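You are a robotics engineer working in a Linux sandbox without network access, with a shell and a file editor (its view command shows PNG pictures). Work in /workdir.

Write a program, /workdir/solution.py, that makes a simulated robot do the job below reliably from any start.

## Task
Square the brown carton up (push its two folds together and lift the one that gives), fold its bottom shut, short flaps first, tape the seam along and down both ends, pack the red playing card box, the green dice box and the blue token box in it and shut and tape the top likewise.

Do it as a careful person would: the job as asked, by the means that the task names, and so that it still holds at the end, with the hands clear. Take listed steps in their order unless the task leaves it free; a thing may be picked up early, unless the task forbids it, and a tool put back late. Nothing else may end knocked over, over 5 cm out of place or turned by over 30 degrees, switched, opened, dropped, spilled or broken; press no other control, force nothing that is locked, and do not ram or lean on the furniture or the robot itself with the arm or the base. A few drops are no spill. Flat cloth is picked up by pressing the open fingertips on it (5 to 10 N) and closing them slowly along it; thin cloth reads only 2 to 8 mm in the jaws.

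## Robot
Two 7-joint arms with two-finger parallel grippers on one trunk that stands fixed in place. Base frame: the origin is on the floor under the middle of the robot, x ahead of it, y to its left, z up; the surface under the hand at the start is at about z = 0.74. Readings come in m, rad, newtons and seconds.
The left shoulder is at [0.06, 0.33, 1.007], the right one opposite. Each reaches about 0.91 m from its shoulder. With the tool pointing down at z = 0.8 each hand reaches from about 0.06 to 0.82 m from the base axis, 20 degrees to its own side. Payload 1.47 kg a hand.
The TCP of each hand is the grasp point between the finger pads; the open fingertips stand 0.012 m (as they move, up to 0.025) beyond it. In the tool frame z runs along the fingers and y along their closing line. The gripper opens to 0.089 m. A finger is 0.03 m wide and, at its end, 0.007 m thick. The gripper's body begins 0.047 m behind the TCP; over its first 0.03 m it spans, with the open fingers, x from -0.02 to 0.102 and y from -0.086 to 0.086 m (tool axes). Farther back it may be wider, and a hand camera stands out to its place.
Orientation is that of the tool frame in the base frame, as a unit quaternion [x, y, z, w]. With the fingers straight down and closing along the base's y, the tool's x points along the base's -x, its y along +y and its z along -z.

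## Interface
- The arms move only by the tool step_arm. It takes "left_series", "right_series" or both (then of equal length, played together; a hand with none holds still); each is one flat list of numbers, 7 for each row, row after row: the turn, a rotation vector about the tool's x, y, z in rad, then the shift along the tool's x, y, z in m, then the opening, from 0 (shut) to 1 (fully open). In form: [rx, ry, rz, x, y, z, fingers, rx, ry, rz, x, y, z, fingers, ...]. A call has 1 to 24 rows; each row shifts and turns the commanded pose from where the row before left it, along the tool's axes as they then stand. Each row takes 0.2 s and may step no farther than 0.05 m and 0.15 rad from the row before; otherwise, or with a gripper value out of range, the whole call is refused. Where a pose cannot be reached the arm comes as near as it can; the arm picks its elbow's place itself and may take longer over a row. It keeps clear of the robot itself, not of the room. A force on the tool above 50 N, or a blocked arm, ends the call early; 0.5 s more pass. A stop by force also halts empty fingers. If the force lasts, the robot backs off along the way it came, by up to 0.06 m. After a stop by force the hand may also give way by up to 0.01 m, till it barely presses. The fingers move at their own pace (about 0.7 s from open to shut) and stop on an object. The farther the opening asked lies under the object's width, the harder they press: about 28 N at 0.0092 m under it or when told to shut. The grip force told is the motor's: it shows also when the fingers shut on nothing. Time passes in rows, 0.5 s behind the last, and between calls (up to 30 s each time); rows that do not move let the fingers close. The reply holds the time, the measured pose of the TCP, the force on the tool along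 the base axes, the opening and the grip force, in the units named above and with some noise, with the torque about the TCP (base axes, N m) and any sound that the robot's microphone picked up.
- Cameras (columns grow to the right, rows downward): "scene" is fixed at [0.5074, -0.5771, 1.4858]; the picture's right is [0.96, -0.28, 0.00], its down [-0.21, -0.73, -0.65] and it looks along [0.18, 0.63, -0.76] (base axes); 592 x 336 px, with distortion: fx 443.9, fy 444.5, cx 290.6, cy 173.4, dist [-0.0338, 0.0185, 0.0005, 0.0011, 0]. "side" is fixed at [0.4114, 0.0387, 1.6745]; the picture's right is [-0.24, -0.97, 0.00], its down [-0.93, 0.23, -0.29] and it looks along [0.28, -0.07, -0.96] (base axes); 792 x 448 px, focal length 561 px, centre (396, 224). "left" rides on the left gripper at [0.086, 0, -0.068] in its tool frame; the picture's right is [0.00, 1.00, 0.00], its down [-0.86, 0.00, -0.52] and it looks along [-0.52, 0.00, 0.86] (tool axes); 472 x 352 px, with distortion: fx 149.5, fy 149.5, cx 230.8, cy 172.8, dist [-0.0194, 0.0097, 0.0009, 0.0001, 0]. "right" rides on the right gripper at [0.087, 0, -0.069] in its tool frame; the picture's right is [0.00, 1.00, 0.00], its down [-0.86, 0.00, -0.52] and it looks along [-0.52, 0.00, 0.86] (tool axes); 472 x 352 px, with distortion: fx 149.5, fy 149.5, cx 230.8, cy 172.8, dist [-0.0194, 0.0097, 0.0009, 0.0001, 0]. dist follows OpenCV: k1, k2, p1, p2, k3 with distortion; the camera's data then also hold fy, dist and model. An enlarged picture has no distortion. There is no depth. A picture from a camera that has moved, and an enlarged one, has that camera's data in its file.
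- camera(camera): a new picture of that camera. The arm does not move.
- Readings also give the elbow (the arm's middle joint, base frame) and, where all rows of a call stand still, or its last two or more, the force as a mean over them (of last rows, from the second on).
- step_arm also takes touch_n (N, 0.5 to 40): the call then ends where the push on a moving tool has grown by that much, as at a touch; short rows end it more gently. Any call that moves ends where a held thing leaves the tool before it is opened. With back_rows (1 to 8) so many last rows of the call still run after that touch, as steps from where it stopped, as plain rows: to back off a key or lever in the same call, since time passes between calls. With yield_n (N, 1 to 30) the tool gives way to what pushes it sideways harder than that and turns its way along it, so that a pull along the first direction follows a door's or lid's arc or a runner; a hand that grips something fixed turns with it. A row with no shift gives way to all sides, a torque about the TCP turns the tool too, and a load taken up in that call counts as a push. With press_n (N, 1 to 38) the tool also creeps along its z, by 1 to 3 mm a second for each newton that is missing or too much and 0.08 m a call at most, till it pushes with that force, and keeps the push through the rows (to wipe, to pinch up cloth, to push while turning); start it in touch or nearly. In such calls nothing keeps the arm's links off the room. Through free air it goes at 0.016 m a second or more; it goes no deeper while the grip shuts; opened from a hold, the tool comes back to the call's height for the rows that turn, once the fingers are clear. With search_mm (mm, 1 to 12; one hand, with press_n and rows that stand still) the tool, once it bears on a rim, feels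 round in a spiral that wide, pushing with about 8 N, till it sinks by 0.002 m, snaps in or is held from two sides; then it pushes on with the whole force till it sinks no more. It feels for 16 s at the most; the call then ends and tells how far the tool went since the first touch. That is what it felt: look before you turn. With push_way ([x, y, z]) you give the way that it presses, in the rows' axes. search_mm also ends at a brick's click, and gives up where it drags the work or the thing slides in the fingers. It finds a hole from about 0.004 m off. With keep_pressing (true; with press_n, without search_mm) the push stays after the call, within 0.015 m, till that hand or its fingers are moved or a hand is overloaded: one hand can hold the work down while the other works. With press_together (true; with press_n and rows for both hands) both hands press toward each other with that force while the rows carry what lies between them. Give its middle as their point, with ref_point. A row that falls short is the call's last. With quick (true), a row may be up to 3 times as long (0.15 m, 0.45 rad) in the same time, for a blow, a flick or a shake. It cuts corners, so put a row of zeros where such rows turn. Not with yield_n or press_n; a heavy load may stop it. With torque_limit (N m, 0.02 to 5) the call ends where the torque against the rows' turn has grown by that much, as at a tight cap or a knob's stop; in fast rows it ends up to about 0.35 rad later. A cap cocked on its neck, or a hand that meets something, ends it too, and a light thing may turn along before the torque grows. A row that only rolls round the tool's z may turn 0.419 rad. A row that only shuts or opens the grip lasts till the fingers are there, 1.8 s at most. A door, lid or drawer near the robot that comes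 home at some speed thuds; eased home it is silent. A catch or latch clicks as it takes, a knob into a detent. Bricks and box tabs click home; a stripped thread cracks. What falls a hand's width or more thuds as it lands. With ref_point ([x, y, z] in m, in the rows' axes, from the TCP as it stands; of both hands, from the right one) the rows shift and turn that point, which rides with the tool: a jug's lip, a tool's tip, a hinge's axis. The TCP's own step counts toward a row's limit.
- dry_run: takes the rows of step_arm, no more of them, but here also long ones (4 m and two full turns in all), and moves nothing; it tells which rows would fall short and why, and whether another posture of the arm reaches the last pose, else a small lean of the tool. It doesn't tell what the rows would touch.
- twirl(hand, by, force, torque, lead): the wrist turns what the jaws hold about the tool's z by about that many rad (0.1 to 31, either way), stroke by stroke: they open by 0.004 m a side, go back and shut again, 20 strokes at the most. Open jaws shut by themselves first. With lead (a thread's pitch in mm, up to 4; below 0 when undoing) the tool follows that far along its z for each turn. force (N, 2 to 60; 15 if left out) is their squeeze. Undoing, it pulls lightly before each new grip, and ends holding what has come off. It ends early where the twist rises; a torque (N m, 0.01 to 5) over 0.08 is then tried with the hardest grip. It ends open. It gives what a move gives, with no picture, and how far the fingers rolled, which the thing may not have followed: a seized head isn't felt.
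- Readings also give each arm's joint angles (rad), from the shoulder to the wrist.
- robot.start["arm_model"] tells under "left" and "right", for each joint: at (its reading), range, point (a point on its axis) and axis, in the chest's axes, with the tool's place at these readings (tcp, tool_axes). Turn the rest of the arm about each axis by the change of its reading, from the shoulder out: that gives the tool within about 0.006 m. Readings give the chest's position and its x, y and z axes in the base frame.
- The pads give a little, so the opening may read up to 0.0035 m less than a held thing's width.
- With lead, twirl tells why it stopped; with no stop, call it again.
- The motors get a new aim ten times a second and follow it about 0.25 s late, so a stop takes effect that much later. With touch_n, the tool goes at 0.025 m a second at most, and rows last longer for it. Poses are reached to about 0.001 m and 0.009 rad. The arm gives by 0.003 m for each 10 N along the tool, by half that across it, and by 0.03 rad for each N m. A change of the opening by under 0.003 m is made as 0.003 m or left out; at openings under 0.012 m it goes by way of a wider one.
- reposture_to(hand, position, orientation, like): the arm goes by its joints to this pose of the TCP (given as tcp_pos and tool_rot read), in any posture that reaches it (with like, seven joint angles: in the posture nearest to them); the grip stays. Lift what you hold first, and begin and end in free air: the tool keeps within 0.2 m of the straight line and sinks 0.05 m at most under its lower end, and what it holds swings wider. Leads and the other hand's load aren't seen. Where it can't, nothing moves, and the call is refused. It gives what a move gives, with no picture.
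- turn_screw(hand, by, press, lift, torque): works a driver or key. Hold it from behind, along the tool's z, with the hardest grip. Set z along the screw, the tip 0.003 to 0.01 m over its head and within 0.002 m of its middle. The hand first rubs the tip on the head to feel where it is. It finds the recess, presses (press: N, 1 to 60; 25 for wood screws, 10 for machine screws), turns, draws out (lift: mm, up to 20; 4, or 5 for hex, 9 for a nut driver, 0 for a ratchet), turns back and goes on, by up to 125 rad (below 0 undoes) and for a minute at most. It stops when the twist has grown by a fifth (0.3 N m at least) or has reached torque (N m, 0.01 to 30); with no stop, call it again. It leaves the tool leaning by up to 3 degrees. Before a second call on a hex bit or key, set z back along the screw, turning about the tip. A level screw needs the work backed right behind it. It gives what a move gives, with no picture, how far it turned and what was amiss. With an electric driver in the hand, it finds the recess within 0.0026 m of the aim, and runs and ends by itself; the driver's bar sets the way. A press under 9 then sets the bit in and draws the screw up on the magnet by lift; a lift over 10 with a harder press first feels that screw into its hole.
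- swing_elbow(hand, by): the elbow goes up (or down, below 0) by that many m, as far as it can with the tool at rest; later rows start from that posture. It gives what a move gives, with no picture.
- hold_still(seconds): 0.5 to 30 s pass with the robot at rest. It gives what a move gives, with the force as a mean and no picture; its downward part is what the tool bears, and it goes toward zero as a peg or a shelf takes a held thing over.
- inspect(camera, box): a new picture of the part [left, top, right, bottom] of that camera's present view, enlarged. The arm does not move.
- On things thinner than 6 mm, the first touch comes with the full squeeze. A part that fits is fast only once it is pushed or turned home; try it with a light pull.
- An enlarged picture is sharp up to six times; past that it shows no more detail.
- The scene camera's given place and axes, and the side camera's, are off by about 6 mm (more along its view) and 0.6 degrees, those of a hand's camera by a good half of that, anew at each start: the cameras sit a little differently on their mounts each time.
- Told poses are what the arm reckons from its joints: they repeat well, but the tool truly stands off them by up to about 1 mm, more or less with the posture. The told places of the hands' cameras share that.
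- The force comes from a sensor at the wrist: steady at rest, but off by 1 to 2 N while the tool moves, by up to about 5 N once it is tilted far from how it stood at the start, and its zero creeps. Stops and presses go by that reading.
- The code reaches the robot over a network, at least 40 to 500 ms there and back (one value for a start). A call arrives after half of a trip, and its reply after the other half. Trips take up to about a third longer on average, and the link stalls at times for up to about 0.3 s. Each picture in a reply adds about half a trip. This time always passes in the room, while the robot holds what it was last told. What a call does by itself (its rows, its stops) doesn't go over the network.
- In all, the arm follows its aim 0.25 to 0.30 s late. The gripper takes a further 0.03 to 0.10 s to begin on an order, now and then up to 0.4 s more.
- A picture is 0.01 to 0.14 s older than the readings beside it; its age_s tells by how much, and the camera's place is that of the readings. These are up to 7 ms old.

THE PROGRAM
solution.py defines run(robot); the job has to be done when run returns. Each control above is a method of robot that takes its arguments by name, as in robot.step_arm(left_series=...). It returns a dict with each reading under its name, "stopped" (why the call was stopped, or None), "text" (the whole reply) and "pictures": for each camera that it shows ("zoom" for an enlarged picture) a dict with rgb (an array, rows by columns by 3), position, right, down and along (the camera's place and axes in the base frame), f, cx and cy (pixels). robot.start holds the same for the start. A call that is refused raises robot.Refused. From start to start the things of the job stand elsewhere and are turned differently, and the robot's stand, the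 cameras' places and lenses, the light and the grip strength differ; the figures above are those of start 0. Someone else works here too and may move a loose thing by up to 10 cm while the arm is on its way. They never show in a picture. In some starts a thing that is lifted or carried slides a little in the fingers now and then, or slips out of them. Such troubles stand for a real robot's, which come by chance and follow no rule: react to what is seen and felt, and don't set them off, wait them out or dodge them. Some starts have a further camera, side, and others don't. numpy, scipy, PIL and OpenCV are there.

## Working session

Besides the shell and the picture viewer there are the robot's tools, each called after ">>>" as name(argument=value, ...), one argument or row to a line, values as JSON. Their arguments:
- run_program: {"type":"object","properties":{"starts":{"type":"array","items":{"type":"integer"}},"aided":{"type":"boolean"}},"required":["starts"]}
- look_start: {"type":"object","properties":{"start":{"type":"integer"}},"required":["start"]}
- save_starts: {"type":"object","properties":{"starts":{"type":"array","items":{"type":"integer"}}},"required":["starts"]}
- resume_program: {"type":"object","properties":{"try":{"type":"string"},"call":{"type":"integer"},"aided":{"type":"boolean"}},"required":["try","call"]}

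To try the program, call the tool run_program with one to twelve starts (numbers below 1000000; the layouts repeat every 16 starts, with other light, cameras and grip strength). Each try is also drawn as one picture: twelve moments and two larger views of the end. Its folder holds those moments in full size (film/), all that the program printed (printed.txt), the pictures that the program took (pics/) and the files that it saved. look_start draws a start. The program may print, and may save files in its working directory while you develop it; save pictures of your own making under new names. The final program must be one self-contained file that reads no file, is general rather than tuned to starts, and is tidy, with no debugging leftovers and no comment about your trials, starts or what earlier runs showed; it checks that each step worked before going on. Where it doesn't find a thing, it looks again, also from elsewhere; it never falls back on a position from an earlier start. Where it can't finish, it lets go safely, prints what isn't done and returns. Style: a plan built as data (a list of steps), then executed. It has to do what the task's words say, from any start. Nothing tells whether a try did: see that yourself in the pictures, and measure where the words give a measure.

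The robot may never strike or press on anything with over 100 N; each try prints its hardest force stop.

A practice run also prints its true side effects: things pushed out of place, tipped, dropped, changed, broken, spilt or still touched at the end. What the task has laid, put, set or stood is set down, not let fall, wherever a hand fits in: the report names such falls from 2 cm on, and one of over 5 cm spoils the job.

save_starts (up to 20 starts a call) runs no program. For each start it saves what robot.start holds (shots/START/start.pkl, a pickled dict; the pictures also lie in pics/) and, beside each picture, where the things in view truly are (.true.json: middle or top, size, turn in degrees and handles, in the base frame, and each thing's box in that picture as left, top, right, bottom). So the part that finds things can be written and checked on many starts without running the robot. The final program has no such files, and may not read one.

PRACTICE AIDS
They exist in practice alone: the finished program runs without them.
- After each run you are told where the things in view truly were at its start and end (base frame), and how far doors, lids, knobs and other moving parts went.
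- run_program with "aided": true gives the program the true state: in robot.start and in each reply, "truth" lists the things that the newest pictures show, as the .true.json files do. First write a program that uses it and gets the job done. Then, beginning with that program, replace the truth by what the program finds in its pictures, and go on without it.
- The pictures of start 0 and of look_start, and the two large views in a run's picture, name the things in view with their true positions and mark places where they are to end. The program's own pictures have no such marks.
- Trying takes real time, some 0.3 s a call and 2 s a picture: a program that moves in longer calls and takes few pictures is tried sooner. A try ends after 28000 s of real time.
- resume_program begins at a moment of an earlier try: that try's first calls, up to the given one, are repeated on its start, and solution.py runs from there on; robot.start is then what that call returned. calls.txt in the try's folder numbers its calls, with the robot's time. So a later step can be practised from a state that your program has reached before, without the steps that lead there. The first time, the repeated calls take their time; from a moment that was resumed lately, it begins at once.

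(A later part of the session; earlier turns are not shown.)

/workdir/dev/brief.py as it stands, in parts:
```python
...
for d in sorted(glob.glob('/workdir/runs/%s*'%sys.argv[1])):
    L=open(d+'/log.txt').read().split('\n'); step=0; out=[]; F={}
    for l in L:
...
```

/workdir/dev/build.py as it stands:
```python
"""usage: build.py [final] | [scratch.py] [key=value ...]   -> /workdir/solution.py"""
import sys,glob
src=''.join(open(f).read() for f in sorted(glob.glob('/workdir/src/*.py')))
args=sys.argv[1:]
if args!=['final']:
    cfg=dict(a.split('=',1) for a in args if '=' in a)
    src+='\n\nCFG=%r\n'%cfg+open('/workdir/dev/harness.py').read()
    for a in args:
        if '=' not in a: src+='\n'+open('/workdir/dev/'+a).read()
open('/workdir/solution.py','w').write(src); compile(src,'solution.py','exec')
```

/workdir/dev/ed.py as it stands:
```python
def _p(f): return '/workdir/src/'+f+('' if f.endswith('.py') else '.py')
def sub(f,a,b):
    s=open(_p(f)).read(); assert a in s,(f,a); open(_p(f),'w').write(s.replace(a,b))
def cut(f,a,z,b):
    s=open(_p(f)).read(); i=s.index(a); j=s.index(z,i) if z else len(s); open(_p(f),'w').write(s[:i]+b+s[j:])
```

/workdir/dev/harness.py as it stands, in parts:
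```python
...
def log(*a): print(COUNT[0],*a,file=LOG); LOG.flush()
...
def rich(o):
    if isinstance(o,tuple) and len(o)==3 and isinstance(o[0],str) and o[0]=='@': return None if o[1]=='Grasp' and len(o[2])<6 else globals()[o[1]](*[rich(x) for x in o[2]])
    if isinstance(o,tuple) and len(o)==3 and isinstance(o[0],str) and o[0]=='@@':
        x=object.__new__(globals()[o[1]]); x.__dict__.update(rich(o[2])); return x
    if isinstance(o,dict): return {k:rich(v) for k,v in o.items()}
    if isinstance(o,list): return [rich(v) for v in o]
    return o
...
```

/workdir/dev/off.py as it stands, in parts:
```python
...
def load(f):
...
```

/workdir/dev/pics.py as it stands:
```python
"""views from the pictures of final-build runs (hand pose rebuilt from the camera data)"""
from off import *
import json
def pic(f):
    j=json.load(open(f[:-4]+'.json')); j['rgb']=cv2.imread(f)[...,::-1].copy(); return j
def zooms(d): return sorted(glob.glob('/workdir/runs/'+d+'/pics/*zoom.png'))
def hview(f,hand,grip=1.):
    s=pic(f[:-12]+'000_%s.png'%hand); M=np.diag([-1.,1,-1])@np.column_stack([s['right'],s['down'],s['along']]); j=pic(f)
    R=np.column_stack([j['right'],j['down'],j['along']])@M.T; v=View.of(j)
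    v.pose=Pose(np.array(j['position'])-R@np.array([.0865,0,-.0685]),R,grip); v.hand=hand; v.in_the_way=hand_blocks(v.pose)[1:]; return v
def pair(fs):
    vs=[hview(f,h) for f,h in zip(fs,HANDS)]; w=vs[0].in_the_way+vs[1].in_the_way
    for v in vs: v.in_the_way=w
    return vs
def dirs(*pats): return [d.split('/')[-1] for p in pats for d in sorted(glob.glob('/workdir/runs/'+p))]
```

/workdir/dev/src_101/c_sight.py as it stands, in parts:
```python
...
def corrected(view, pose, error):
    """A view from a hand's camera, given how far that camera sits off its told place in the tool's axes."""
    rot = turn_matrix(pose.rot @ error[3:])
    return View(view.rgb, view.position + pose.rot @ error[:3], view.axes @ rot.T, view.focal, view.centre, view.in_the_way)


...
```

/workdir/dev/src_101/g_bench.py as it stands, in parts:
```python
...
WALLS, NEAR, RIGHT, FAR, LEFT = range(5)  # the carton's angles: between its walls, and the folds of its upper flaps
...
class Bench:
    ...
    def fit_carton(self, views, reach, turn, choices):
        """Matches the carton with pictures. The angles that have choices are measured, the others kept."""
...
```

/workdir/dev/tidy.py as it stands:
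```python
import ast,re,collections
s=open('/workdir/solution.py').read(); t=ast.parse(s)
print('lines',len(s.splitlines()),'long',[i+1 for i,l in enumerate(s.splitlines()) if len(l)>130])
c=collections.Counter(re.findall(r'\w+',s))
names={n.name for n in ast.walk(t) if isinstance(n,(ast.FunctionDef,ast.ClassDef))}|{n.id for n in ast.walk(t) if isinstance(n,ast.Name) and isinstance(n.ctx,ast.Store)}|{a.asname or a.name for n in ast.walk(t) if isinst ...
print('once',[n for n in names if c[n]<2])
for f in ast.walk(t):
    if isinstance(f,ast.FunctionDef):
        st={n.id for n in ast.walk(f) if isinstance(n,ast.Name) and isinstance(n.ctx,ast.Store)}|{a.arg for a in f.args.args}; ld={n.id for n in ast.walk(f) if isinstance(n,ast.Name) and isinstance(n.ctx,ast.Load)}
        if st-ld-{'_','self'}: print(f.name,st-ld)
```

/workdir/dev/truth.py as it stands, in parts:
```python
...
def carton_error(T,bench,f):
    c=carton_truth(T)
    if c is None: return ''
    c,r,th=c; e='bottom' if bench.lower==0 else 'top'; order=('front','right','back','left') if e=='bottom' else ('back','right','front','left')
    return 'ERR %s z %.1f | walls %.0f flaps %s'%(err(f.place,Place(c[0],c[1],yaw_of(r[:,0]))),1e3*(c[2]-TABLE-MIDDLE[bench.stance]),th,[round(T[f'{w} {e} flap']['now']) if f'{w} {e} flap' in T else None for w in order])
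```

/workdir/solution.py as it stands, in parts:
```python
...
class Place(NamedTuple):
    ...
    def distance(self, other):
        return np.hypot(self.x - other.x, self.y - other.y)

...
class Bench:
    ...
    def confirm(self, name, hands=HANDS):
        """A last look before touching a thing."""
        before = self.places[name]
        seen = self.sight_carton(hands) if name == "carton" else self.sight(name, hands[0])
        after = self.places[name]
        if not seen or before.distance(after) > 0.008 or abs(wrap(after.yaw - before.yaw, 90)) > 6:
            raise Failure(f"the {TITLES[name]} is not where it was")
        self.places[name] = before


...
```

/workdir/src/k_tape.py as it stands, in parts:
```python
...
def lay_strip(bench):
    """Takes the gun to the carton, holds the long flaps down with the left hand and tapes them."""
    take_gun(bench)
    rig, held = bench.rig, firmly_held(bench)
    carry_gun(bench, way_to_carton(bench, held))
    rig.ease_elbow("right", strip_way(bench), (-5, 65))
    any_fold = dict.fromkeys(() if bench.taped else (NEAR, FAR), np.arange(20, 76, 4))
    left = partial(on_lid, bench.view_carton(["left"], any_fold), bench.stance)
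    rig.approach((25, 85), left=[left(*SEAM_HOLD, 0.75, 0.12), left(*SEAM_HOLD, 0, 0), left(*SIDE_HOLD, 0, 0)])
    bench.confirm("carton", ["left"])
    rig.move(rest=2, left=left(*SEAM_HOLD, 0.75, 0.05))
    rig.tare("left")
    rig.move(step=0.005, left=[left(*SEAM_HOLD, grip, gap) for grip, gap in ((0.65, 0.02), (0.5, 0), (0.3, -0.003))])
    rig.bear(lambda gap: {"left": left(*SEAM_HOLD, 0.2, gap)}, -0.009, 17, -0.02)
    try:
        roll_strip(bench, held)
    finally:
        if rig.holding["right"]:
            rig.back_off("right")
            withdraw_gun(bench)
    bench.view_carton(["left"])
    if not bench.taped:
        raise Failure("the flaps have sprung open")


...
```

```bash
cd /workdir/dev; python build.py final; cat mounts.py; grep -n "def corrected" -A8 ../src/*.py; cat > c119.py <<'E'
from pics import *
import re
for d in dirs('099_*','065_start2[679]','065_start3[149]'):
    L=open('/workdir/runs/'+d+'/log.txt').read().split('\n')
    for i,l in enumerate(L):
        if re.match(r'\d+ FIT (on flaps|upright) n1',l) and 'view_carton' in L[i-1] and 'tape' in L[i-1] and '{}' in l:
            fs=glob.glob('/workdir/runs/%s/shot_%04d_carton.pkl'%(d,int(l.split()[0])))
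            if not fs: continue
            s=load(fs[0]); b=s['bench']
            if b.taped: continue
            ch=dict.fromkeys((NEAR,FAR),np.arange(20,76,4)); f=b.fit_carton(s['views'],.02,12,ch)
            print(d,l[l.index('sup'):l.index('|')],'-> %.2f'%f.support,np.round(f.angles),carton_error(s['T'],b,f))
E
python c119.py
```

```text
"""mount errors of a final-build run from its pictures -> dev/mount_RUN.pkl"""
from pics import *
d=sys.argv[1]; fs=zooms(d); coarse,fine=(Outline(lambda:carton_blocks('lying',2.,np.zeros(4),0),spacing=s) for s in (.012,.008))
views=pair(fs[:2]); place,contrast=spot(views,FLAT_LOOK,Place(.55,-.2,0),.35); fit=coarse.refine(views,coarse.search(views,place,.04,180,.008,4))
flat=fit.place._replace(yaw=wrap(fit.place.yaw+90)-90)
S=[(v.hand,v.pose,v,fine.refine([v],coarse.search([v],flat,.02,6))) for k in (2,4,6) for v in pair(fs[k:k+2])]
m=mount_errors(S,fine); print(m); pickle.dump(m,open('/workdir/dev/mount_%s.pkl'%d,'wb'))
../src/c_sight.py:204:def corrected(view, pose, error):
../src/c_sight.py-205-    """A view from a hand's camera, given how far that camera sits off its told place in the tool's axes."""
../src/c_sight.py-206-    rot = turn_matrix(pose.rot @ error[3:])
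../src/c_sight.py-207-    return View(view.rgb, view.position + pose.rot @ error[:3], view.axes @ rot.T, view.focal, view.centre, view.in_the_way)
../src/c_sight.py-208-
../src/c_sight.py-209-
../src/c_sight.py-210-def mount_errors(shots, outline):
../src/c_sight.py-211-    """The errors of the hand cameras' mounts, from shots (hand, pose, view, fit) of one thing at rest."""
../src/c_sight.py-212-    usual, middle = np.tile([0.0025] * 3 + [0.004] * 3, (2, 1)), np.mean([fit.place for *_, fit in shots], 0)
099_start104 sup 0.81 {} ERR 0.2 -0.5 0.2 z -0.2  -> 0.83 [43. 43.] ERR 0.1 -0.5 0.2 z -0.2 | walls 91 flaps [42, 88, 43, 87]
099_start107 sup 0.70 {} ERR -0.1 1.1 -0.1 z -0.2  -> 0.68 [43. 44.] ERR -0.2 1.0 -0.1 z -0.2 | walls 91 flaps [42, 87, 42, 87]
099_start108 sup 0.68 {} ERR -0.1 -1.8 -0.5 z -0.2  -> 0.70 [41. 44.] ERR 0.0 -1.7 -0.5 z -0.2 | walls 91 flaps [42, 87, 43, 87]
099_start110 sup 0.80 {} ERR -0.8 -0.3 0.2 z -0.2  -> 0.78 [42. 42.] ERR -0.9 -0.3 0.2 z -0.2 | walls 92 flaps [42, 88, 42, 88]
065_start26 sup 0.71 {} ERR 0.5 -0.6 -0.0 z -0.2  -> 0.71 [42. 43.] ERR 0.5 -0.5 -0.0 z -0.2 | walls 92 flaps [42, 88, 43, 88]
065_start26 sup 0.77 {} ERR 0.3 -0.5 0.1 z 0.1  -> 0.77 [39. 33.] ERR 0.1 -0.5 0.2 z 0.1 | walls 92 flaps [38, 87, 34, 88]
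065_start27 sup 0.73 {} ERR -0.6 0.9 -0.2 z -0.2  -> 0.72 [44. 43.] ERR -0.7 0.9 -0.2 z -0.2 | walls 92 flaps [43, 88, 43, 88]
065_start27 sup 0.80 {} ERR -0.9 -0.1 -0.3 z 0.1  -> 0.78 [38. 35.] ERR -1.0 -0.1 -0.3 z 0.1 | walls 92 flaps [37, 88, 36, 88]
065_start29 sup 0.72 {} ERR 0.1 -0.5 -0.0 z -0.2  -> 0.73 [42. 43.] ERR 0.2 -0.5 -0.0 z -0.2 | walls 92 flaps [42, 88, 42, 88]
065_start29 sup 0.79 {} ERR 0.0 -0.9 -0.3 z 0.1  -> 0.79 [36. 37.] ERR -0.0 -0.9 -0.3 z 0.1 | walls 92 flaps [36, 88, 37, 88]
065_start31 sup 0.76 {} ERR -0.1 -1.5 -0.5 z -0.2  -> 0.77 [42. 43.] ERR -0.0 -1.5 -0.5 z -0.2 | walls 91 flaps [42, 88, 43, 87]
065_start31 sup 0.81 {} ERR -0.1 -0.6 -0.5 z 0.1  -> 0.81 [37. 35.] ERR -0.2 -0.7 -0.5 z 0.1 | walls 91 flaps [37, 87, 35, 86]
065_start34 sup 0.78 {} ERR -0.2 -0.3 0.2 z -0.2  -> 0.78 [42. 43.] ERR -0.2 -0.0 0.2 z -0.2 | walls 91 flaps [42, 87, 43, 87]
065_start34 sup 0.86 {} ERR -0.1 -0.3 -0.0 z 0.1  -> 0.86 [37. 36.] ERR -0.1 -0.3 -0.0 z 0.1 | walls 90 flaps [37, 86, 36, 87]
065_start39 sup 0.74 {} ERR -0.3 0.1 -0.0 z -0.2  -> 0.76 [42. 42.] ERR -0.5 0.1 -0.0 z -0.2 | walls 91 flaps [42, 87, 42, 87]
065_start39 sup 0.81 {} ERR -0.5 -0.8 0.1 z 0.1  -> 0.81 [37. 37.] ERR -0.6 -0.8 0.1 z 0.1 | walls 90 flaps [37, 86, 37, 88]
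```

```bash
cd /workdir/dev; python mounts.py 101_start119; cat > c119b.py <<'E'
from off import *
m=pickle.load(open('mount_101_start119.pkl','rb'))['left']
old=rich(pickle.load(open('/workdir/runs/065_start39/9.st','rb'))[0]).rig.mount_error['left']; print(old)
for n in (174,180,188,194):
    s=load('/workdir/runs/103_start119/shot_%04d_carton.pkl'%n); b=s['bench']; v=s['views'][0]
    w=corrected(corrected(v,v.pose,-old),v.pose,m); f=b.fit_carton([w],*s['args']); print(n,'%.2f'%f.support,carton_error(s['T'],b,f))
E
python c119b.py; grep -h "take_gun\|HELD" ../runs/065_start39/log.txt | cut -c1-150 | head -14
```

```text
{'left': array([ 0.0043, -0.0002, -0.0008, -0.0061, -0.0013, -0.0007]), 'right': array([-0.0006,  0.0022,  0.0031,  0.0086, -0.003 ,  0.006 ])}
[-0.005  -0.0013  0.005  -0.0014 -0.0017  0.0037]
174 0.62 ERR 0.2 0.8 -0.1 z -0.2 | walls 92 flaps [43, 88, 43, 89]
180 0.63 ERR 0.6 -1.3 -0.1 z -0.2 | walls 92 flaps [43, 88, 43, 89]
188 0.65 ERR 0.7 -0.4 -0.2 z -0.2 | walls 92 flaps [43, 88, 43, 89]
194 0.53 ERR -1.1 -1.3 1.1 z -0.2 | walls 92 flaps [43, 88, 43, 89]
130 t274 take_gun>rise R F[-0.1  0.  -0.4] w88.8/0 e0.6 sw-2 q[0.3 1.6 1. ] 
131 t278 take_gun>approach R F[-0.3  0.1 -0.2] w48.8/0 e0.7 sw27 q[ 0.4  0.7 -1.3] 
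132 t280 take_gun R F[0.2 0.3 0.2] w48.8/0 e1.1 sw25 q[ 0.7  0.4 -1.7] 
134 t281 take_gun R F[0.2 0.1 0.1] w48.8/0 e1.0 sw32 q[ 0.8  0.2 -2. ] 
136 t286 take_gun>seize_handle R F[-0.2  0.   0.1] w48.8/0 e0.5 sw44 q[ 0.8  0.  -2.1] 
137 t287 take_gun>seize_handle>seize R F[-0.1  0.3 -0.2] w22.1/28 e0.9 sw44 q[ 0.8  0.  -2.1] 
138 t290 take_gun R F[ 0.   0.  -4.4] w22.1/28 e1.3 sw33 q[ 0.9  0.2 -2. ] 
139 t295 take_gun R F[ 0.3 -0.1 -4.2] w22.1/28 e0.9 sw-6 q[-0.2  0.1 -2.7] 
140 t296 take_gun R F[ 0.2 -0.5 -4.1] w22.1/28 e1.2 sw-7 q[-0.3  0.1 -2.8] 
145 HELD gun slip [ 1.9 -0.4 -1.1] [ 0.  -0.5  0.7] err [ 3.1 -0.5 -2. ]
193 HELD gun slip [ 1.  -0.5 -0.3] [ 0.   0.  -0.3] err [ 1.1 -1.7 -1. ]
268 HELD red slip [-0.9  1.  -1.8] [-1.1 -0.   0.4] err [-1.1 -2.  -1.7]
290 HELD green slip [ 0.9 -3.8 -3.5] [1.9 0.  0.1] err [-2.1 -1.2 -4.2]
312 HELD blue slip [ 1.6  1.  -0.5] [ 5.6 -0.  -0.5] err [-0.7 -1.2 -0.7]
```

```bash
cd /workdir/dev; python - <<'E'
from ed import *
sub('g_bench','before.distance(after) > 0.008 or','before.distance(after) > 0.008 + 0.0005 * self.attempt or')
E
python build.py final; python tidy.py; cp ../solution.py solution_104.py; cp -r ../src src_104
```

```text
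lines 2367 long []
once []
```

>>> run_program(
  starts=[120,121,122,123,124,125,126,127,128,129,130,135],
)

```text
start 120: the program ran to its end; ended at 906 s after 437 calls; force stops 0; side effects: none; picture: runs/104_start120/film.png
truly, at the start (base frame, m): brown carton middle [0.566, -0.185, 0.742], turned -101.0 degrees; red playing card box middle [0.6, -0.012, 0.75], turned 71.0 degrees; brown carton inside top [0.527, -0.178, 0.813], turned -101.0 degrees; green dice box middle [0.805, -0.021, 0.758], turned -66.0 degrees; blue token box middle [0.711, 0.013, 0.756], turned 79.0 degrees; brown carton back wall middle [0.54, -0.322, 0.751], turned to 178.0 degrees (shut 90.0, open 0.0); brown carton back top flap middle [0.62, -0.337, 0.751], turned to 0.0 degrees (shut 90.0, open 0.0); brown carton back bottom flap middle [0.46, -0.307, 0.751], turned to 0.0 degrees (shut 90.0, open 0.0); brown carton front top flap middle [0.645, -0.2, 0.742], turned to 0.0 degrees (shut 90.0, open 0.0); brown carton left wall middle [0.571, -0.155, 0.748], turned to 2.0 degrees (shut 90.0, open 0.0); brown carton left top flap middle [0.647, -0.17, 0.748], turned to 0.0 degrees (shut 90.0, open 0.0); brown carton front bottom flap middle [0.486, -0.17, 0.742], turned to 0.0 degrees (shut 90.0, open 0.0); brown carton left bottom flap middle [0.495, -0.141, 0.748], turned to 0.0 degrees (shut 90.0, open 0.0); leaflet middle [0.909, -0.348, 0.873], turned -101.0 degrees; red tape gun middle [0.585, -0.622, 0.769], turned -5.0 degrees
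truly, at the end (base frame, m): brown carton middle [0.565, -0.266, 0.787], turned -82.0 degrees; red playing card box middle [0.493, -0.275, 0.753], turned -82.0 degrees; brown carton inside top [0.494, -0.276, 0.748], turned -82.0 degrees; green dice box middle [0.459, -0.28, 0.781], turned -172.0 degrees; blue token box middle [0.527, -0.27, 0.779], turned 98.0 degrees; brown carton right top flap middle [0.504, -0.341, 0.829], turned to 90.4 degrees (shut 90.0, open 0.0); brown carton left top flap middle [0.483, -0.21, 0.829], turned to 90.3 degrees (shut 90.0, open 0.0); brown carton front top flap middle [0.529, -0.271, 0.833], turned to 90.4 degrees (shut 90.0, open 0.0); brown carton back top flap middle [0.458, -0.279, 0.833], turned to 90.3 degrees (shut 90.0, open 0.0); brown carton right wall middle [0.508, -0.376, 0.787], turned to 90.9 degrees (shut 90.0, open 0.0); brown carton left wall middle [0.479, -0.174, 0.787], turned to 90.9 degrees (shut 90.0, open 0.0); brown carton back wall middle [0.422, -0.284, 0.787], turned to 89.1 degrees (shut 90.0, open 0.0); brown carton left bottom flap middle [0.483, -0.21, 0.745], turned to 89.7 degrees (shut 90.0, open 0.0); brown carton front bottom flap middle [0.529, -0.271, 0.742], turned to 90.0 degrees (shut 90.0, open 0.0); brown carton back bottom flap middle [0.458, -0.279, 0.742], turned to 90.0 degrees (shut 90.0, open 0.0); red tape gun middle [0.585, -0.624, 0.769], turned -5.0 degrees
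truly, parts that move: brown carton back wall turns from 90 (shut) to 0 (open) degrees: 178 at the start, 45.1 to 178 on the way, 89.1 at the end; brown carton back top flap turns from 90 (shut) to 0 (open) degrees: 0 at the start, -99.9 to 90.4 on the way, 90.3 at the end; brown carton back bottom flap turns from 90 (shut) to 0 (open) degrees: 0 at the start, 0 to 90.3 on the way, 90 at the end; brown carton front top flap turns from 90 (shut) to 0 (open) degrees: 0 at the start, -102.4 to 90.4 on the way, 90.4 at the end; brown carton left wall turns from 90 (shut) to 0 (open) degrees: 2 at the start, 2 to 134.9 on the way, 90.9 at the end; brown carton left top flap turns from 90 (shut) to 0 (open) degrees: 0 at the start, 0 to 165.7 on the way, 90.3 at the end; brown carton front bottom flap turns from 90 (shut) to 0 (open) degrees: 0 at the start, 0 to 90.4 on the way, 90 at the end; brown carton left bottom flap turns from 90 (shut) to 0 (open) degrees: 0 at the start, 0 to 162.7 on the way, 89.7 at the end
The carton is packed and taped.

start 121: the program ran to its end; ended at 961 s after 464 calls; force stops 0; side effects: none; picture: runs/104_start121/film.png
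truly, at the start (base frame, m): red playing card box middle [0.437, 0.085, 0.75], turned 177.0 degrees; brown carton inside top [0.515, -0.085, 0.813], turned -97.0 degrees; green dice box middle [0.586, 0.078, 0.758], turned -167.0 degrees; blue token box middle [0.704, 0.138, 0.756], turned 75.0 degrees; brown carton back wall middle [0.536, -0.229, 0.751], turned to 178.0 degrees (shut 90.0, open 0.0); brown carton back top flap middle [0.616, -0.24, 0.751], turned to 0.0 degrees (shut 90.0, open 0.0); brown carton back bottom flap middle [0.455, -0.219, 0.751], turned to 0.0 degrees (shut 90.0, open 0.0); brown carton front top flap middle [0.635, -0.101, 0.742], turned to 0.0 degrees (shut 90.0, open 0.0); brown carton left wall middle [0.558, -0.06, 0.748], turned to 2.0 degrees (shut 90.0, open 0.0); brown carton left top flap middle [0.635, -0.07, 0.748], turned to 0.0 degrees (shut 90.0, open 0.0); brown carton front bottom flap middle [0.473, -0.08, 0.742], turned to 0.0 degrees (shut 90.0, open 0.0); brown carton left bottom flap middle [0.481, -0.05, 0.748], turned to 0.0 degrees (shut 90.0, open 0.0); red tape gun middle [0.72, -0.455, 0.769], turned -10.0 degrees; leaflet middle [0.908, -0.01, 0.873], turned -84.0 degrees
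truly, at the end (base frame, m): brown carton middle [0.564, -0.217, 0.787], turned -76.0 degrees; red playing card box middle [0.493, -0.233, 0.753], turned 103.0 degrees; brown carton inside top [0.495, -0.234, 0.748], turned -76.0 degrees; green dice box middle [0.457, -0.241, 0.781], turned 103.0 degrees; blue token box middle [0.519, -0.226, 0.779], turned 104.0 degrees; brown carton right top flap middle [0.511, -0.296, 0.829], turned to 90.0 degrees (shut 90.0, open 0.0); brown carton left top flap middle [0.478, -0.168, 0.829], turned to 90.0 degrees (shut 90.0, open 0.0); brown carton front top flap middle [0.53, -0.226, 0.833], turned to 90.3 degrees (shut 90.0, open 0.0); brown carton back top flap middle [0.459, -0.239, 0.833], turned to 90.3 degrees (shut 90.0, open 0.0); brown carton right wall middle [0.518, -0.331, 0.787], turned to 91.6 degrees (shut 90.0, open 0.0); brown carton left wall middle [0.47, -0.133, 0.787], turned to 91.6 degrees (shut 90.0, open 0.0); brown carton back wall middle [0.424, -0.247, 0.787], turned to 88.4 degrees (shut 90.0, open 0.0); brown carton left bottom flap middle [0.478, -0.168, 0.745], turned to 89.7 degrees (shut 90.0, open 0.0); brown carton front bottom flap middle [0.53, -0.226, 0.742], turned to 90.0 degrees (shut 90.0, open 0.0); brown carton back bottom flap middle [0.459, -0.239, 0.742], turned to 90.0 degrees (shut 90.0, open 0.0); valve spool middle [0.561, -0.615, 0.764], turned -87.0 degrees
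truly, parts that move: brown carton back wall turns from 90 (shut) to 0 (open) degrees: 178 at the start, 45 to 178 on the way, 88.4 at the end; brown carton back top flap turns from 90 (shut) to 0 (open) degrees: 0 at the start, -100.5 to 90.4 on the way, 90.3 at the end; brown carton back bottom flap turns from 90 (shut) to 0 (open) degrees: 0 at the start, 0 to 90.3 on the way, 90 at the end; brown carton front top flap turns from 90 (shut) to 0 (open) degrees: 0 at the start, -101.4 to 90.3 on the way, 90.3 at the end; brown carton left wall turns from 90 (shut) to 0 (open) degrees: 2 at the start, 2 to 135 on the way, 91.6 at the end; brown carton left top flap turns from 90 (shut) to 0 (open) degrees: 0 at the start, 0 to 162.9 on the way, 90 at the end; brown carton front bottom flap turns from 90 (shut) to 0 (open) degrees: 0 at the start, 0 to 90.4 on the way, 90 at the end; brown carton left bottom flap turns from 90 (shut) to 0 (open) degrees: 0 at the start, 0 to 165.8 on the way, 89.7 at the end
take the tape gun: the tape gun is not between the fingers
pack the green dice box: the green dice box is not where it was
The carton is packed and taped.

start 122: the program ran to its end; ended at 918 s after 465 calls; force stops 0; side effects: none; picture: runs/104_start122/film.png
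truly, at the start (base frame, m): brown carton middle [0.502, -0.204, 0.742], turned -112.0 degrees; red playing card box middle [0.503, -0.025, 0.75], turned 31.0 degrees; brown carton inside top [0.465, -0.189, 0.813], turned -112.0 degrees; green dice box middle [0.72, -0.207, 0.758], turned 66.0 degrees; blue token box middle [0.663, -0.098, 0.756], turned 173.0 degrees; brown carton back wall middle [0.45, -0.334, 0.751], turned to 178.0 degrees (shut 90.0, open 0.0); brown carton back top flap middle [0.525, -0.364, 0.751], turned to 0.0 degrees (shut 90.0, open 0.0); brown carton back bottom flap middle [0.374, -0.304, 0.751], turned to 0.0 degrees (shut 90.0, open 0.0); red tape gun middle [0.589, -0.605, 0.769], turned 15.0 degrees; brown carton left bottom flap middle [0.441, -0.147, 0.748], turned to 0.0 degrees (shut 90.0, open 0.0); brown carton left wall middle [0.513, -0.176, 0.748], turned to 2.0 degrees (shut 90.0, open 0.0); brown carton front top flap middle [0.577, -0.234, 0.742], turned to 0.0 degrees (shut 90.0, open 0.0); brown carton front bottom flap middle [0.426, -0.174, 0.742], turned to 0.0 degrees (shut 90.0, open 0.0); brown carton left top flap middle [0.585, -0.205, 0.748], turned to 0.0 degrees (shut 90.0, open 0.0); valve spool middle [0.424, -0.782, 0.764], turned -98.0 degrees; white washer middle [0.505, -0.793, 0.758], turned 82.0 degrees
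truly, at the end (base frame, m): brown carton middle [0.544, -0.247, 0.787], turned -78.0 degrees; red playing card box middle [0.475, -0.26, 0.753], turned -79.0 degrees; brown carton inside top [0.474, -0.262, 0.748], turned -78.0 degrees; green dice box middle [0.442, -0.266, 0.781], turned 12.0 degrees; blue token box middle [0.505, -0.253, 0.779], turned -78.0 degrees; brown carton right top flap middle [0.489, -0.324, 0.829], turned to 90.0 degrees (shut 90.0, open 0.0); brown carton left top flap middle [0.458, -0.195, 0.829], turned to 90.0 degrees (shut 90.0, open 0.0); brown carton front top flap middle [0.509, -0.254, 0.833], turned to 90.3 degrees (shut 90.0, open 0.0); brown carton back top flap middle [0.438, -0.265, 0.833], turned to 90.3 degrees (shut 90.0, open 0.0); brown carton right wall middle [0.495, -0.359, 0.787], turned to 91.9 degrees (shut 90.0, open 0.0); brown carton left wall middle [0.452, -0.16, 0.787], turned to 91.9 degrees (shut 90.0, open 0.0); brown carton back wall middle [0.403, -0.273, 0.787], turned to 88.1 degrees (shut 90.0, open 0.0); brown carton left bottom flap middle [0.458, -0.195, 0.745], turned to 89.7 degrees (shut 90.0, open 0.0); brown carton front bottom flap middle [0.509, -0.254, 0.742], turned to 90.0 degrees (shut 90.0, open 0.0); brown carton back bottom flap middle [0.438, -0.265, 0.742], turned to 90.0 degrees (shut 90.0, open 0.0); red tape gun middle [0.591, -0.607, 0.769], turned 15.0 degrees
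truly, parts that move: brown carton back wall turns from 90 (shut) to 0 (open) degrees: 178 at the start, 45.1 to 178 on the way, 88.1 at the end; brown carton back top flap turns from 90 (shut) to 0 (open) degrees: 0 at the start, -100.2 to 90.4 on the way, 90.3 at the end; brown carton back bottom flap turns from 90 (shut) to 0 (open) degrees: 0 at the start, 0 to 90.3 on the way, 90 at the end; brown carton left bottom flap turns from 90 (shut) to 0 (open) degrees: 0 at the start, 0 to 166 on the way, 89.7 at the end; brown carton left wall turns from 90 (shut) to 0 (open) degrees: 2 at the start, 2 to 134.9 on the way, 91.9 at the end; brown carton front top flap turns from 90 (shut) to 0 (open) degrees: 0 at the start, -104.4 to 90.3 on the way, 90.3 at the end; brown carton front bottom flap turns from 90 (shut) to 0 (open) degrees: 0 at the start, 0 to 90.4 on the way, 90 at the end; brown carton left top flap turns from 90 (shut) to 0 (open) degrees: 0 at the start, 0 to 166.3 on the way, 90 at the end
tape the bottom: the tape gun has slid in the fingers
pack the green dice box: the green dice box is not between the fingers
The carton is packed and taped.

start 123: the program ran to its end; ended at 1062 s after 472 calls; force stops 1, the hardest at 54 N; side effects: none; picture: runs/104_start123/film.png
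truly, at the start (base frame, m): brown carton middle [0.681, -0.155, 0.742], turned -91.0 degrees; red playing card box middle [0.428, -0.037, 0.75], turned 155.0 degrees; brown carton inside top [0.642, -0.154, 0.813], turned -91.0 degrees; green dice box middle [0.652, 0.015, 0.758], turned 151.0 degrees; blue token box middle [0.779, 0.001, 0.756], turned -75.0 degrees; brown carton back bottom flap middle [0.597, -0.293, 0.751], turned to 0.0 degrees (shut 90.0, open 0.0); brown carton front bottom flap middle [0.6, -0.154, 0.742], turned to 0.0 degrees (shut 90.0, open 0.0); brown carton left bottom flap middle [0.604, -0.123, 0.748], turned to 0.0 degrees (shut 90.0, open 0.0); brown carton back wall middle [0.679, -0.295, 0.751], turned to 178.0 degrees (shut 90.0, open 0.0)
truly, at the end (base frame, m): brown carton middle [0.533, -0.239, 0.787], turned -74.0 degrees; red playing card box middle [0.464, -0.257, 0.753], turned 105.0 degrees; brown carton inside top [0.464, -0.258, 0.748], turned -74.0 degrees; green dice box middle [0.43, -0.267, 0.781], turned -164.0 degrees; blue token box middle [0.494, -0.247, 0.779], turned -75.0 degrees; brown carton right top flap middle [0.482, -0.32, 0.829], turned to 90.0 degrees (shut 90.0, open 0.0); brown carton left top flap middle [0.444, -0.193, 0.829], turned to 90.0 degrees (shut 90.0, open 0.0); brown carton front top flap middle [0.498, -0.249, 0.833], turned to 90.3 degrees (shut 90.0, open 0.0); brown carton back top flap middle [0.428, -0.264, 0.833], turned to 90.3 degrees (shut 90.0, open 0.0); brown carton right wall middle [0.491, -0.354, 0.787], turned to 91.9 degrees (shut 90.0, open 0.0); brown carton left wall middle [0.435, -0.158, 0.787], turned to 91.9 degrees (shut 90.0, open 0.0); brown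 carton back wall middle [0.393, -0.273, 0.787], turned to 88.1 degrees (shut 90.0, open 0.0); brown carton left bottom flap middle [0.444, -0.193, 0.745], turned to 89.7 degrees (shut 90.0, open 0.0); red tape gun middle [0.563, -0.544, 0.769], turned -4.0 degrees; brown carton front bottom flap middle [0.498, -0.249, 0.742], turned to 90.0 degrees (shut 90.0, open 0.0); brown carton back bottom flap middle [0.428, -0.264, 0.742], turned to 90.0 degrees (shut 90.0, open 0.0)
truly, parts that move: brown carton back bottom flap turns from 90 (shut) to 0 (open) degrees: 0 at the start, 0 to 90.3 on the way, 90 at the end; brown carton front bottom flap turns from 90 (shut) to 0 (open) degrees: 0 at the start, 0 to 90.4 on the way, 90 at the end; brown carton left bottom flap turns from 90 (shut) to 0 (open) degrees: 0 at the start, 0 to 168.6 on the way, 89.7 at the end; brown carton back wall turns from 90 (shut) to 0 (open) degrees: 178 at the start, 45 to 178 on the way, 88.1 at the end; brown carton left wall turns from 90 (shut) to 0 (open) degrees: 2 at the start, 2 to 135 on the way, 91.9 at the end; brown carton back top flap turns from 90 (shut) to 0 (open) degrees: 0 at the start, -102 to 90.4 on the way, 90.3 at the end; brown carton left top flap turns from 90 (shut) to 0 (open) degrees: 0 at the start, 0 to 166.6 on the way, 90 at the end; brown carton front top flap turns from 90 (shut) to 0 (open) degrees: 0 at the start, -103.3 to 90.3 on the way, 90.3 at the end
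square the carton: the arm was stopped: stopped in row 17 (right hand): the force on the tool passed its limit at 54 N (the readings are from after the stop); the commanded pose is now the measured one
The carton is packed and taped.

start 124: the program ran to its end; ended at 908 s after 455 calls; force stops 0; side effects: none; picture: runs/104_start124/film.png
truly, at the start (base frame, m): brown carton middle [0.565, -0.1, 0.742], turned -63.0 degrees; red playing card box middle [0.437, 0.129, 0.75], turned 11.0 degrees; brown carton inside top [0.53, -0.119, 0.813], turned -63.0 degrees; green dice box middle [0.557, 0.087, 0.758], turned 60.0 degrees; blue token box middle [0.654, 0.13, 0.756], turned -141.0 degrees; brown carton back bottom flap middle [0.557, -0.262, 0.751], turned to 0.0 degrees (shut 90.0, open 0.0); brown carton back wall middle [0.629, -0.225, 0.751], turned to 178.0 degrees (shut 90.0, open 0.0); red tape gun middle [0.658, -0.417, 0.769], turned -3.0 degrees; brown carton front bottom flap middle [0.493, -0.138, 0.742], turned to 0.0 degrees (shut 90.0, open 0.0); brown carton left bottom flap middle [0.482, -0.109, 0.748], turned to 0.0 degrees (shut 90.0, open 0.0); brown carton back top flap middle [0.702, -0.187, 0.751], turned to 0.0 degrees (shut 90.0, open 0.0); brown carton left wall middle [0.551, -0.074, 0.748], turned to 2.0 degrees (shut 90.0, open 0.0); brown carton front top flap middle [0.637, -0.063, 0.742], turned to 0.0 degrees (shut 90.0, open 0.0); brown carton left top flap middle [0.62, -0.038, 0.748], turned to 0.0 degrees (shut 90.0, open 0.0); valve spool middle [0.562, -0.608, 0.764], turned -82.0 degrees; white washer middle [0.643, -0.597, 0.758], turned 98.0 degrees
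truly, at the end (base frame, m): brown carton middle [0.537, -0.18, 0.787], turned -71.0 degrees; red playing card box middle [0.468, -0.202, 0.753], turned 109.0 degrees; brown carton inside top [0.469, -0.204, 0.748], turned -71.0 degrees; green dice box middle [0.431, -0.214, 0.781], turned -161.0 degrees; blue token box middle [0.5, -0.191, 0.779], turned -71.0 degrees; brown carton right top flap middle [0.492, -0.264, 0.829], turned to 90.0 degrees (shut 90.0, open 0.0); brown carton left top flap middle [0.445, -0.139, 0.829], turned to 90.0 degrees (shut 90.0, open 0.0); brown carton front top flap middle [0.503, -0.192, 0.833], turned to 90.3 degrees (shut 90.0, open 0.0); brown carton back top flap middle [0.434, -0.211, 0.833], turned to 90.3 degrees (shut 90.0, open 0.0); brown carton right wall middle [0.502, -0.298, 0.787], turned to 91.9 degrees (shut 90.0, open 0.0); brown carton left wall middle [0.435, -0.105, 0.787], turned to 91.9 degrees (shut 90.0, open 0.0); brown carton back wall middle [0.4, -0.223, 0.787], turned to 88.1 degrees (shut 90.0, open 0.0); brown carton left bottom flap middle [0.445, -0.139, 0.745], turned to 89.7 degrees (shut 90.0, open 0.0); red tape gun middle [0.659, -0.416, 0.769], turned -3.0 degrees; brown carton front bottom flap middle [0.503, -0.192, 0.742], turned to 90.0 degrees (shut 90.0, open 0.0); brown carton back bottom flap middle [0.434, -0.211, 0.742], turned to 90.0 degrees (shut 90.0, open 0.0)
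truly, parts that move: brown carton back bottom flap turns from 90 (shut) to 0 (open) degrees: 0 at the start, 0 to 90.3 on the way, 90 at the end; brown carton back wall turns from 90 (shut) to 0 (open) degrees: 178 at the start, 45.1 to 178 on the way, 88.1 at the end; brown carton front bottom flap turns from 90 (shut) to 0 (open) degrees: 0 at the start, 0 to 90.4 on the way, 90 at the end; brown carton left bottom flap turns from 90 (shut) to 0 (open) degrees: 0 at the start, 0 to 166.1 on the way, 89.7 at the end; brown carton back top flap turns from 90 (shut) to 0 (open) degrees: 0 at the start, -101.9 to 90.4 on the way, 90.3 at the end; brown carton left wall turns from 90 (shut) to 0 (open) degrees: 2 at the start, 2 to 134.9 on the way, 91.9 at the end; brown carton front top flap turns from 90 (shut) to 0 (open) degrees: 0 at the start, -102.9 to 90.4 on the way, 90.3 at the end; brown carton left top flap turns from 90 (shut) to 0 (open) degrees: 0 at the start, 0 to 166 on the way, 90 at the end
pack the red playing card box: the red playing card box is not between the fingers
put the gun back for good: the tape gun is not between the fingers
The carton is packed and taped.

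start 125: the program ran to its end; ended at 870 s after 446 calls; force stops 0; side effects: none; picture: runs/104_start125/film.png
truly, at the start (base frame, m): red playing card box middle [0.392, -0.042, 0.75], turned 166.0 degrees; brown carton inside top [0.502, -0.193, 0.813], turned -171.0 degrees; green dice box middle [0.515, -0.038, 0.758], turned 166.0 degrees; blue token box middle [0.654, 0.0, 0.756], turned 64.0 degrees; brown carton back top flap middle [0.384, -0.335, 0.751], turned to 0.0 degrees (shut 90.0, open 0.0); red tape gun middle [0.484, -0.533, 0.769], turned 15.0 degrees; brown carton front top flap middle [0.522, -0.312, 0.742], turned to 0.0 degrees (shut 90.0, open 0.0); brown carton left top flap middle [0.551, -0.304, 0.748], turned to 0.0 degrees (shut 90.0, open 0.0); brown carton left bottom flap middle [0.526, -0.151, 0.748], turned to 0.0 degrees (shut 90.0, open 0.0); brown carton front bottom flap middle [0.496, -0.152, 0.742], turned to 0.0 degrees (shut 90.0, open 0.0); brown carton back wall middle [0.371, -0.255, 0.751], turned to 178.0 degrees (shut 90.0, open 0.0); brown carton left wall middle [0.538, -0.227, 0.748], turned to 2.0 degrees (shut 90.0, open 0.0); brown carton back bottom flap middle [0.357, -0.174, 0.751], turned to 0.0 degrees (shut 90.0, open 0.0); brown carton right bottom flap middle [0.328, -0.183, 0.744], turned to -0.0 degrees (shut 90.0, open 0.0); leaflet middle [0.807, -0.313, 0.873], turned -90.0 degrees
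truly, at the end (base frame, m): brown carton middle [0.527, -0.216, 0.787], turned -71.0 degrees; red playing card box middle [0.459, -0.238, 0.753], turned 109.0 degrees; brown carton inside top [0.459, -0.239, 0.748], turned -71.0 degrees; green dice box middle [0.423, -0.25, 0.781], turned 109.0 degrees; blue token box middle [0.487, -0.228, 0.779], turned 109.0 degrees; brown carton right top flap middle [0.481, -0.3, 0.829], turned to 90.0 degrees (shut 90.0, open 0.0); brown carton left top flap middle [0.436, -0.175, 0.829], turned to 90.0 degrees (shut 90.0, open 0.0); brown carton front top flap middle [0.493, -0.228, 0.833], turned to 90.3 degrees (shut 90.0, open 0.0); brown carton back top flap middle [0.424, -0.247, 0.833], turned to 90.3 degrees (shut 90.0, open 0.0); brown carton right wall middle [0.491, -0.334, 0.787], turned to 91.5 degrees (shut 90.0, open 0.0); brown carton left wall middle [0.425, -0.141, 0.787], turned to 91.5 degrees (shut 90.0, open 0.0); brown carton back wall middle [0.39, -0.259, 0.787], turned to 88.5 degrees (shut 90.0, open 0.0); brown carton right bottom flap middle [0.481, -0.3, 0.745], turned to 89.7 degrees (shut 90.0, open 0.0); red tape gun middle [0.486, -0.535, 0.769], turned 15.0 degrees; brown carton left bottom flap middle [0.436, -0.175, 0.745], turned to 89.7 degrees (shut 90.0, open 0.0); brown carton front bottom flap middle [0.493, -0.228, 0.742], turned to 90.0 degrees (shut 90.0, open 0.0)
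truly, parts that move: brown carton back top flap turns from 90 (shut) to 0 (open) degrees: 0 at the start, -101.4 to 90.4 on the way, 90.3 at the end; brown carton front top flap turns from 90 (shut) to 0 (open) degrees: 0 at the start, -104.3 to 90.3 on the way, 90.3 at the end; brown carton left top flap turns from 90 (shut) to 0 (open) degrees: 0 at the start, 0 to 166.1 on the way, 90 at the end; brown carton left bottom flap turns from 90 (shut) to 0 (open) degrees: 0 at the start, 0 to 165.5 on the way, 89.7 at the end; brown carton front bottom flap turns from 90 (shut) to 0 (open) degrees: 0 at the start, 0 to 90.4 on the way, 90 at the end; brown carton back wall turns from 90 (shut) to 0 (open) degrees: 178 at the start, 45.2 to 178 on the way, 88.5 at the end; brown carton left wall turns from 90 (shut) to 0 (open) degrees: 2 at the start, 2 to 134.8 on the way, 91.5 at the end; brown carton back bottom flap turns from 90 (shut) to 0 (open) degrees: 0 at the start, 0 to 90.3 on the way, 90 at the end
pack the red playing card box: the hand meets something at the red playing card box
pack the red playing card box: the red playing card box is not where it was
The carton is packed and taped.

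start 126: the program ran to its end; ended at 1155 s after 553 calls; force stops 0; side effects: none; picture: runs/104_start126/film.png
truly, at the start (base frame, m): brown carton middle [0.485, -0.122, 0.742], turned -60.0 degrees; red playing card box middle [0.495, 0.088, 0.75], turned 79.0 degrees; brown carton inside top [0.451, -0.141, 0.813], turned -60.0 degrees; green dice box middle [0.609, 0.093, 0.758], turned -105.0 degrees; blue token box middle [0.709, 0.042, 0.756], turned 151.0 degrees; brown carton back bottom flap middle [0.484, -0.283, 0.751], turned to 0.0 degrees (shut 90.0, open 0.0); brown carton back wall middle [0.555, -0.243, 0.751], turned to 178.0 degrees (shut 90.0, open 0.0); brown carton back top flap middle [0.625, -0.203, 0.751], turned to 0.0 degrees (shut 90.0, open 0.0); brown carton front bottom flap middle [0.415, -0.162, 0.742], turned to 0.0 degrees (shut 90.0, open 0.0); brown carton left bottom flap middle [0.403, -0.134, 0.748], turned to 0.0 degrees (shut 90.0, open 0.0); brown carton left top flap middle [0.537, -0.057, 0.748], turned to 0.0 degrees (shut 90.0, open 0.0); brown carton left wall middle [0.47, -0.095, 0.748], turned to 2.0 degrees (shut 90.0, open 0.0); brown carton front top flap middle [0.556, -0.081, 0.742], turned to 0.0 degrees (shut 90.0, open 0.0); red tape gun middle [0.568, -0.526, 0.769], turned -6.0 degrees; leaflet middle [0.864, -0.238, 0.873], turned -97.0 degrees
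truly, at the end (base frame, m): brown carton middle [0.522, -0.182, 0.787], turned -72.0 degrees; red playing card box middle [0.453, -0.203, 0.753], turned 109.0 degrees; brown carton inside top [0.453, -0.205, 0.748], turned -72.0 degrees; green dice box middle [0.417, -0.215, 0.781], turned 18.0 degrees; blue token box middle [0.485, -0.194, 0.779], turned 109.0 degrees; brown carton back top flap middle [0.409, -0.215, 0.857], turned to 48.8 degrees (shut 90.0, open 0.0); brown carton front top flap middle [0.496, -0.191, 0.857], turned to 48.3 degrees (shut 90.0, open 0.0); brown carton left top flap middle [0.431, -0.14, 0.83], turned to 88.2 degrees (shut 90.0, open 0.0); brown carton right top flap middle [0.475, -0.265, 0.83], turned to 88.1 degrees (shut 90.0, open 0.0); brown carton left wall middle [0.42, -0.106, 0.787], turned to 91.7 degrees (shut 90.0, open 0.0); brown carton back wall middle [0.384, -0.223, 0.787], turned to 88.3 degrees (shut 90.0, open 0.0); brown carton right wall middle [0.485, -0.299, 0.787], turned to 91.7 degrees (shut 90.0, open 0.0); brown carton left bottom flap middle [0.431, -0.14, 0.745], turned to 89.7 degrees (shut 90.0, open 0.0); brown carton back bottom flap middle [0.418, -0.212, 0.742], turned to 90.0 degrees (shut 90.0, open 0.0); brown carton front bottom flap middle [0.488, -0.193, 0.742], turned to 90.0 degrees (shut 90.0, open 0.0); red tape gun middle [0.559, -0.539, 0.769], turned -18.0 degrees
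truly, parts that move: brown carton back bottom flap turns from 90 (shut) to 0 (open) degrees: 0 at the start, 0 to 90.3 on the way, 90 at the end; brown carton back wall turns from 90 (shut) to 0 (open) degrees: 178 at the start, 45.2 to 178 on the way, 88.3 at the end; brown carton back top flap turns from 90 (shut) to 0 (open) degrees: 0 at the start, -102 to 90.4 on the way, 48.8 at the end; brown carton front bottom flap turns from 90 (shut) to 0 (open) degrees: 0 at the start, 0 to 90.4 on the way, 90 at the end; brown carton left bottom flap turns from 90 (shut) to 0 (open) degrees: 0 at the start, 0 to 164.4 on the way, 89.7 at the end; brown carton left top flap turns from 90 (shut) to 0 (open) degrees: 0 at the start, 0 to 165.8 on the way, 88.2 at the end; brown carton left wall turns from 90 (shut) to 0 (open) degrees: 2 at the start, 2 to 134.8 on the way, 91.7 at the end; brown carton front top flap turns from 90 (shut) to 0 (open) degrees: 0 at the start, -103.3 to 90.4 on the way, 48.3 at the end
pack the red playing card box: the red playing card box is not between the fingers
take the tape gun again: the tape gun is not between the fingers
tape the top: a hand cannot reach its place
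tape the top: a hand cannot reach its place
tape the top: a hand cannot reach its place
tape the top: a hand cannot reach its place
tape the top: a hand cannot reach its place
tape the top: a hand cannot reach its place
tape the top: a hand cannot reach its place
tape the top: a hand cannot reach its place
tape the top: a hand cannot reach its place
Not done: tape the top; put the gun back for good; look the top over; take the hands clear

start 127: the program ran to its end; ended at 351 s after 171 calls; force stops 0; side effects: none; picture: runs/104_start127/film.png
truly, at the start (base frame, m): brown carton middle [0.652, -0.109, 0.742], turned -75.0 degrees; red playing card box middle [0.536, 0.126, 0.75], turned 7.0 degrees; brown carton inside top [0.614, -0.12, 0.813], turned -75.0 degrees; green dice box middle [0.484, 0.013, 0.758], turned -42.0 degrees; blue token box middle [0.668, 0.133, 0.756], turned 62.0 degrees; brown carton left bottom flap middle [0.57, -0.101, 0.748], turned to 0.0 degrees (shut 90.0, open 0.0); brown carton back bottom flap middle [0.611, -0.266, 0.751], turned to 0.0 degrees (shut 90.0, open 0.0); brown carton front bottom flap middle [0.574, -0.131, 0.742], turned to 0.1 degrees (shut 90.0, open 0.0); brown carton left wall middle [0.644, -0.08, 0.748], turned to 2.0 degrees (shut 90.0, open 0.0); brown carton back wall middle [0.69, -0.244, 0.751], turned to 178.0 degrees (shut 90.0, open 0.0); brown carton left top flap middle [0.719, -0.06, 0.748], turned to 0.0 degrees (shut 90.0, open 0.0)
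truly, at the end (base frame, m): brown carton middle [0.437, -0.192, 0.856], turned -83.0 degrees; red playing card box middle [0.536, 0.126, 0.75], turned 7.0 degrees; brown carton inside top [0.509, -0.183, 0.896], turned -83.0 degrees; green dice box middle [0.484, 0.013, 0.758], turned -42.0 degrees; blue token box middle [0.668, 0.133, 0.756], turned 62.0 degrees; brown carton right bottom flap middle [0.516, -0.247, 0.9], turned to 87.8 degrees (shut 90.0, open 0.0); brown carton left bottom flap middle [0.501, -0.115, 0.9], turned to 87.8 degrees (shut 90.0, open 0.0); brown carton front bottom flap middle [0.461, -0.189, 0.928], turned to 42.4 degrees (shut 90.0, open 0.0); brown carton back bottom flap middle [0.555, -0.173, 0.928], turned to 42.9 degrees (shut 90.0, open 0.0); brown carton right wall middle [0.521, -0.282, 0.856], turned to 91.6 degrees (shut 90.0, open 0.0); brown carton left wall middle [0.496, -0.08, 0.856], turned to 91.6 degrees (shut 90.0, open 0.0); brown carton back wall middle [0.579, -0.17, 0.856], turned to 88.4 degrees (shut 90.0, open 0.0); brown carton right top flap middle [0.521, -0.282, 0.779], turned to -0.0 degrees (shut 90.0, open 0.0); brown carton left top flap middle [0.496, -0.08, 0.779], turned to 0.0 degrees (shut 90.0, open 0.0); brown carton front top flap middle [0.438, -0.192, 0.775], turned to 1.4 degrees (shut 90.0, open 0.0); brown carton back top flap middle [0.579, -0.17, 0.775], turned to 0.2 degrees (shut 90.0, open 0.0)
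truly, parts that move: brown carton left bottom flap turns from 90 (shut) to 0 (open) degrees: 0 at the start, 0 to 163.7 on the way, 87.8 at the end; brown carton back bottom flap turns from 90 (shut) to 0 (open) degrees: 0 at the start, 0 to 85.7 on the way, 42.9 at the end; brown carton front bottom flap turns from 90 (shut) to 0 (open) degrees: 0.1 at the start, 0.1 to 84.4 on the way, 42.4 at the end; brown carton left wall turns from 90 (shut) to 0 (open) degrees: 2 at the start, 2 to 135 on the way, 91.6 at the end; brown carton back wall turns from 90 (shut) to 0 (open) degrees: 178 at the start, 45 to 178 on the way, 88.4 at the end; brown carton left top flap turns from 90 (shut) to 0 (open) degrees: 0 at the start, 0 to 0 on the way, 0 at the end; brown carton front top flap turns from 90 (shut) to 0 (open) degrees: 0 at the start, 0 to 1.6 on the way, 1.4 at the end; brown carton back top flap turns from 90 (shut) to 0 (open) degrees: -0.1 at the start, -0.1 to 0.2 on the way, 0.2 at the end
take the tape gun: a hand cannot reach its place
tape the bottom: a hand cannot reach its place
tape the bottom: a hand cannot reach its place
tape the bottom: a hand cannot reach its place
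tape the bottom: a hand cannot reach its place
tape the bottom: a hand cannot reach its place
tape the bottom: a hand cannot reach its place
tape the bottom: a hand cannot reach its place
tape the bottom: a hand cannot reach its place
tape the bottom: a hand cannot reach its place
Not done: tape the bottom; put the gun back; look the bottom over; lay the carton on its side; stand it upright; spread the top's long flaps; pack the red playing card box; pack the green dice box; pack the blue token box; fold the top's short flaps; fold the top's long flaps; take the tape gun again; tape the top; put the gun back for good; look the top over; take the hands clear

start 128: the program ran to its end; ended at 921 s after 421 calls; force stops 0; side effects: none; picture: runs/104_start128/film.png
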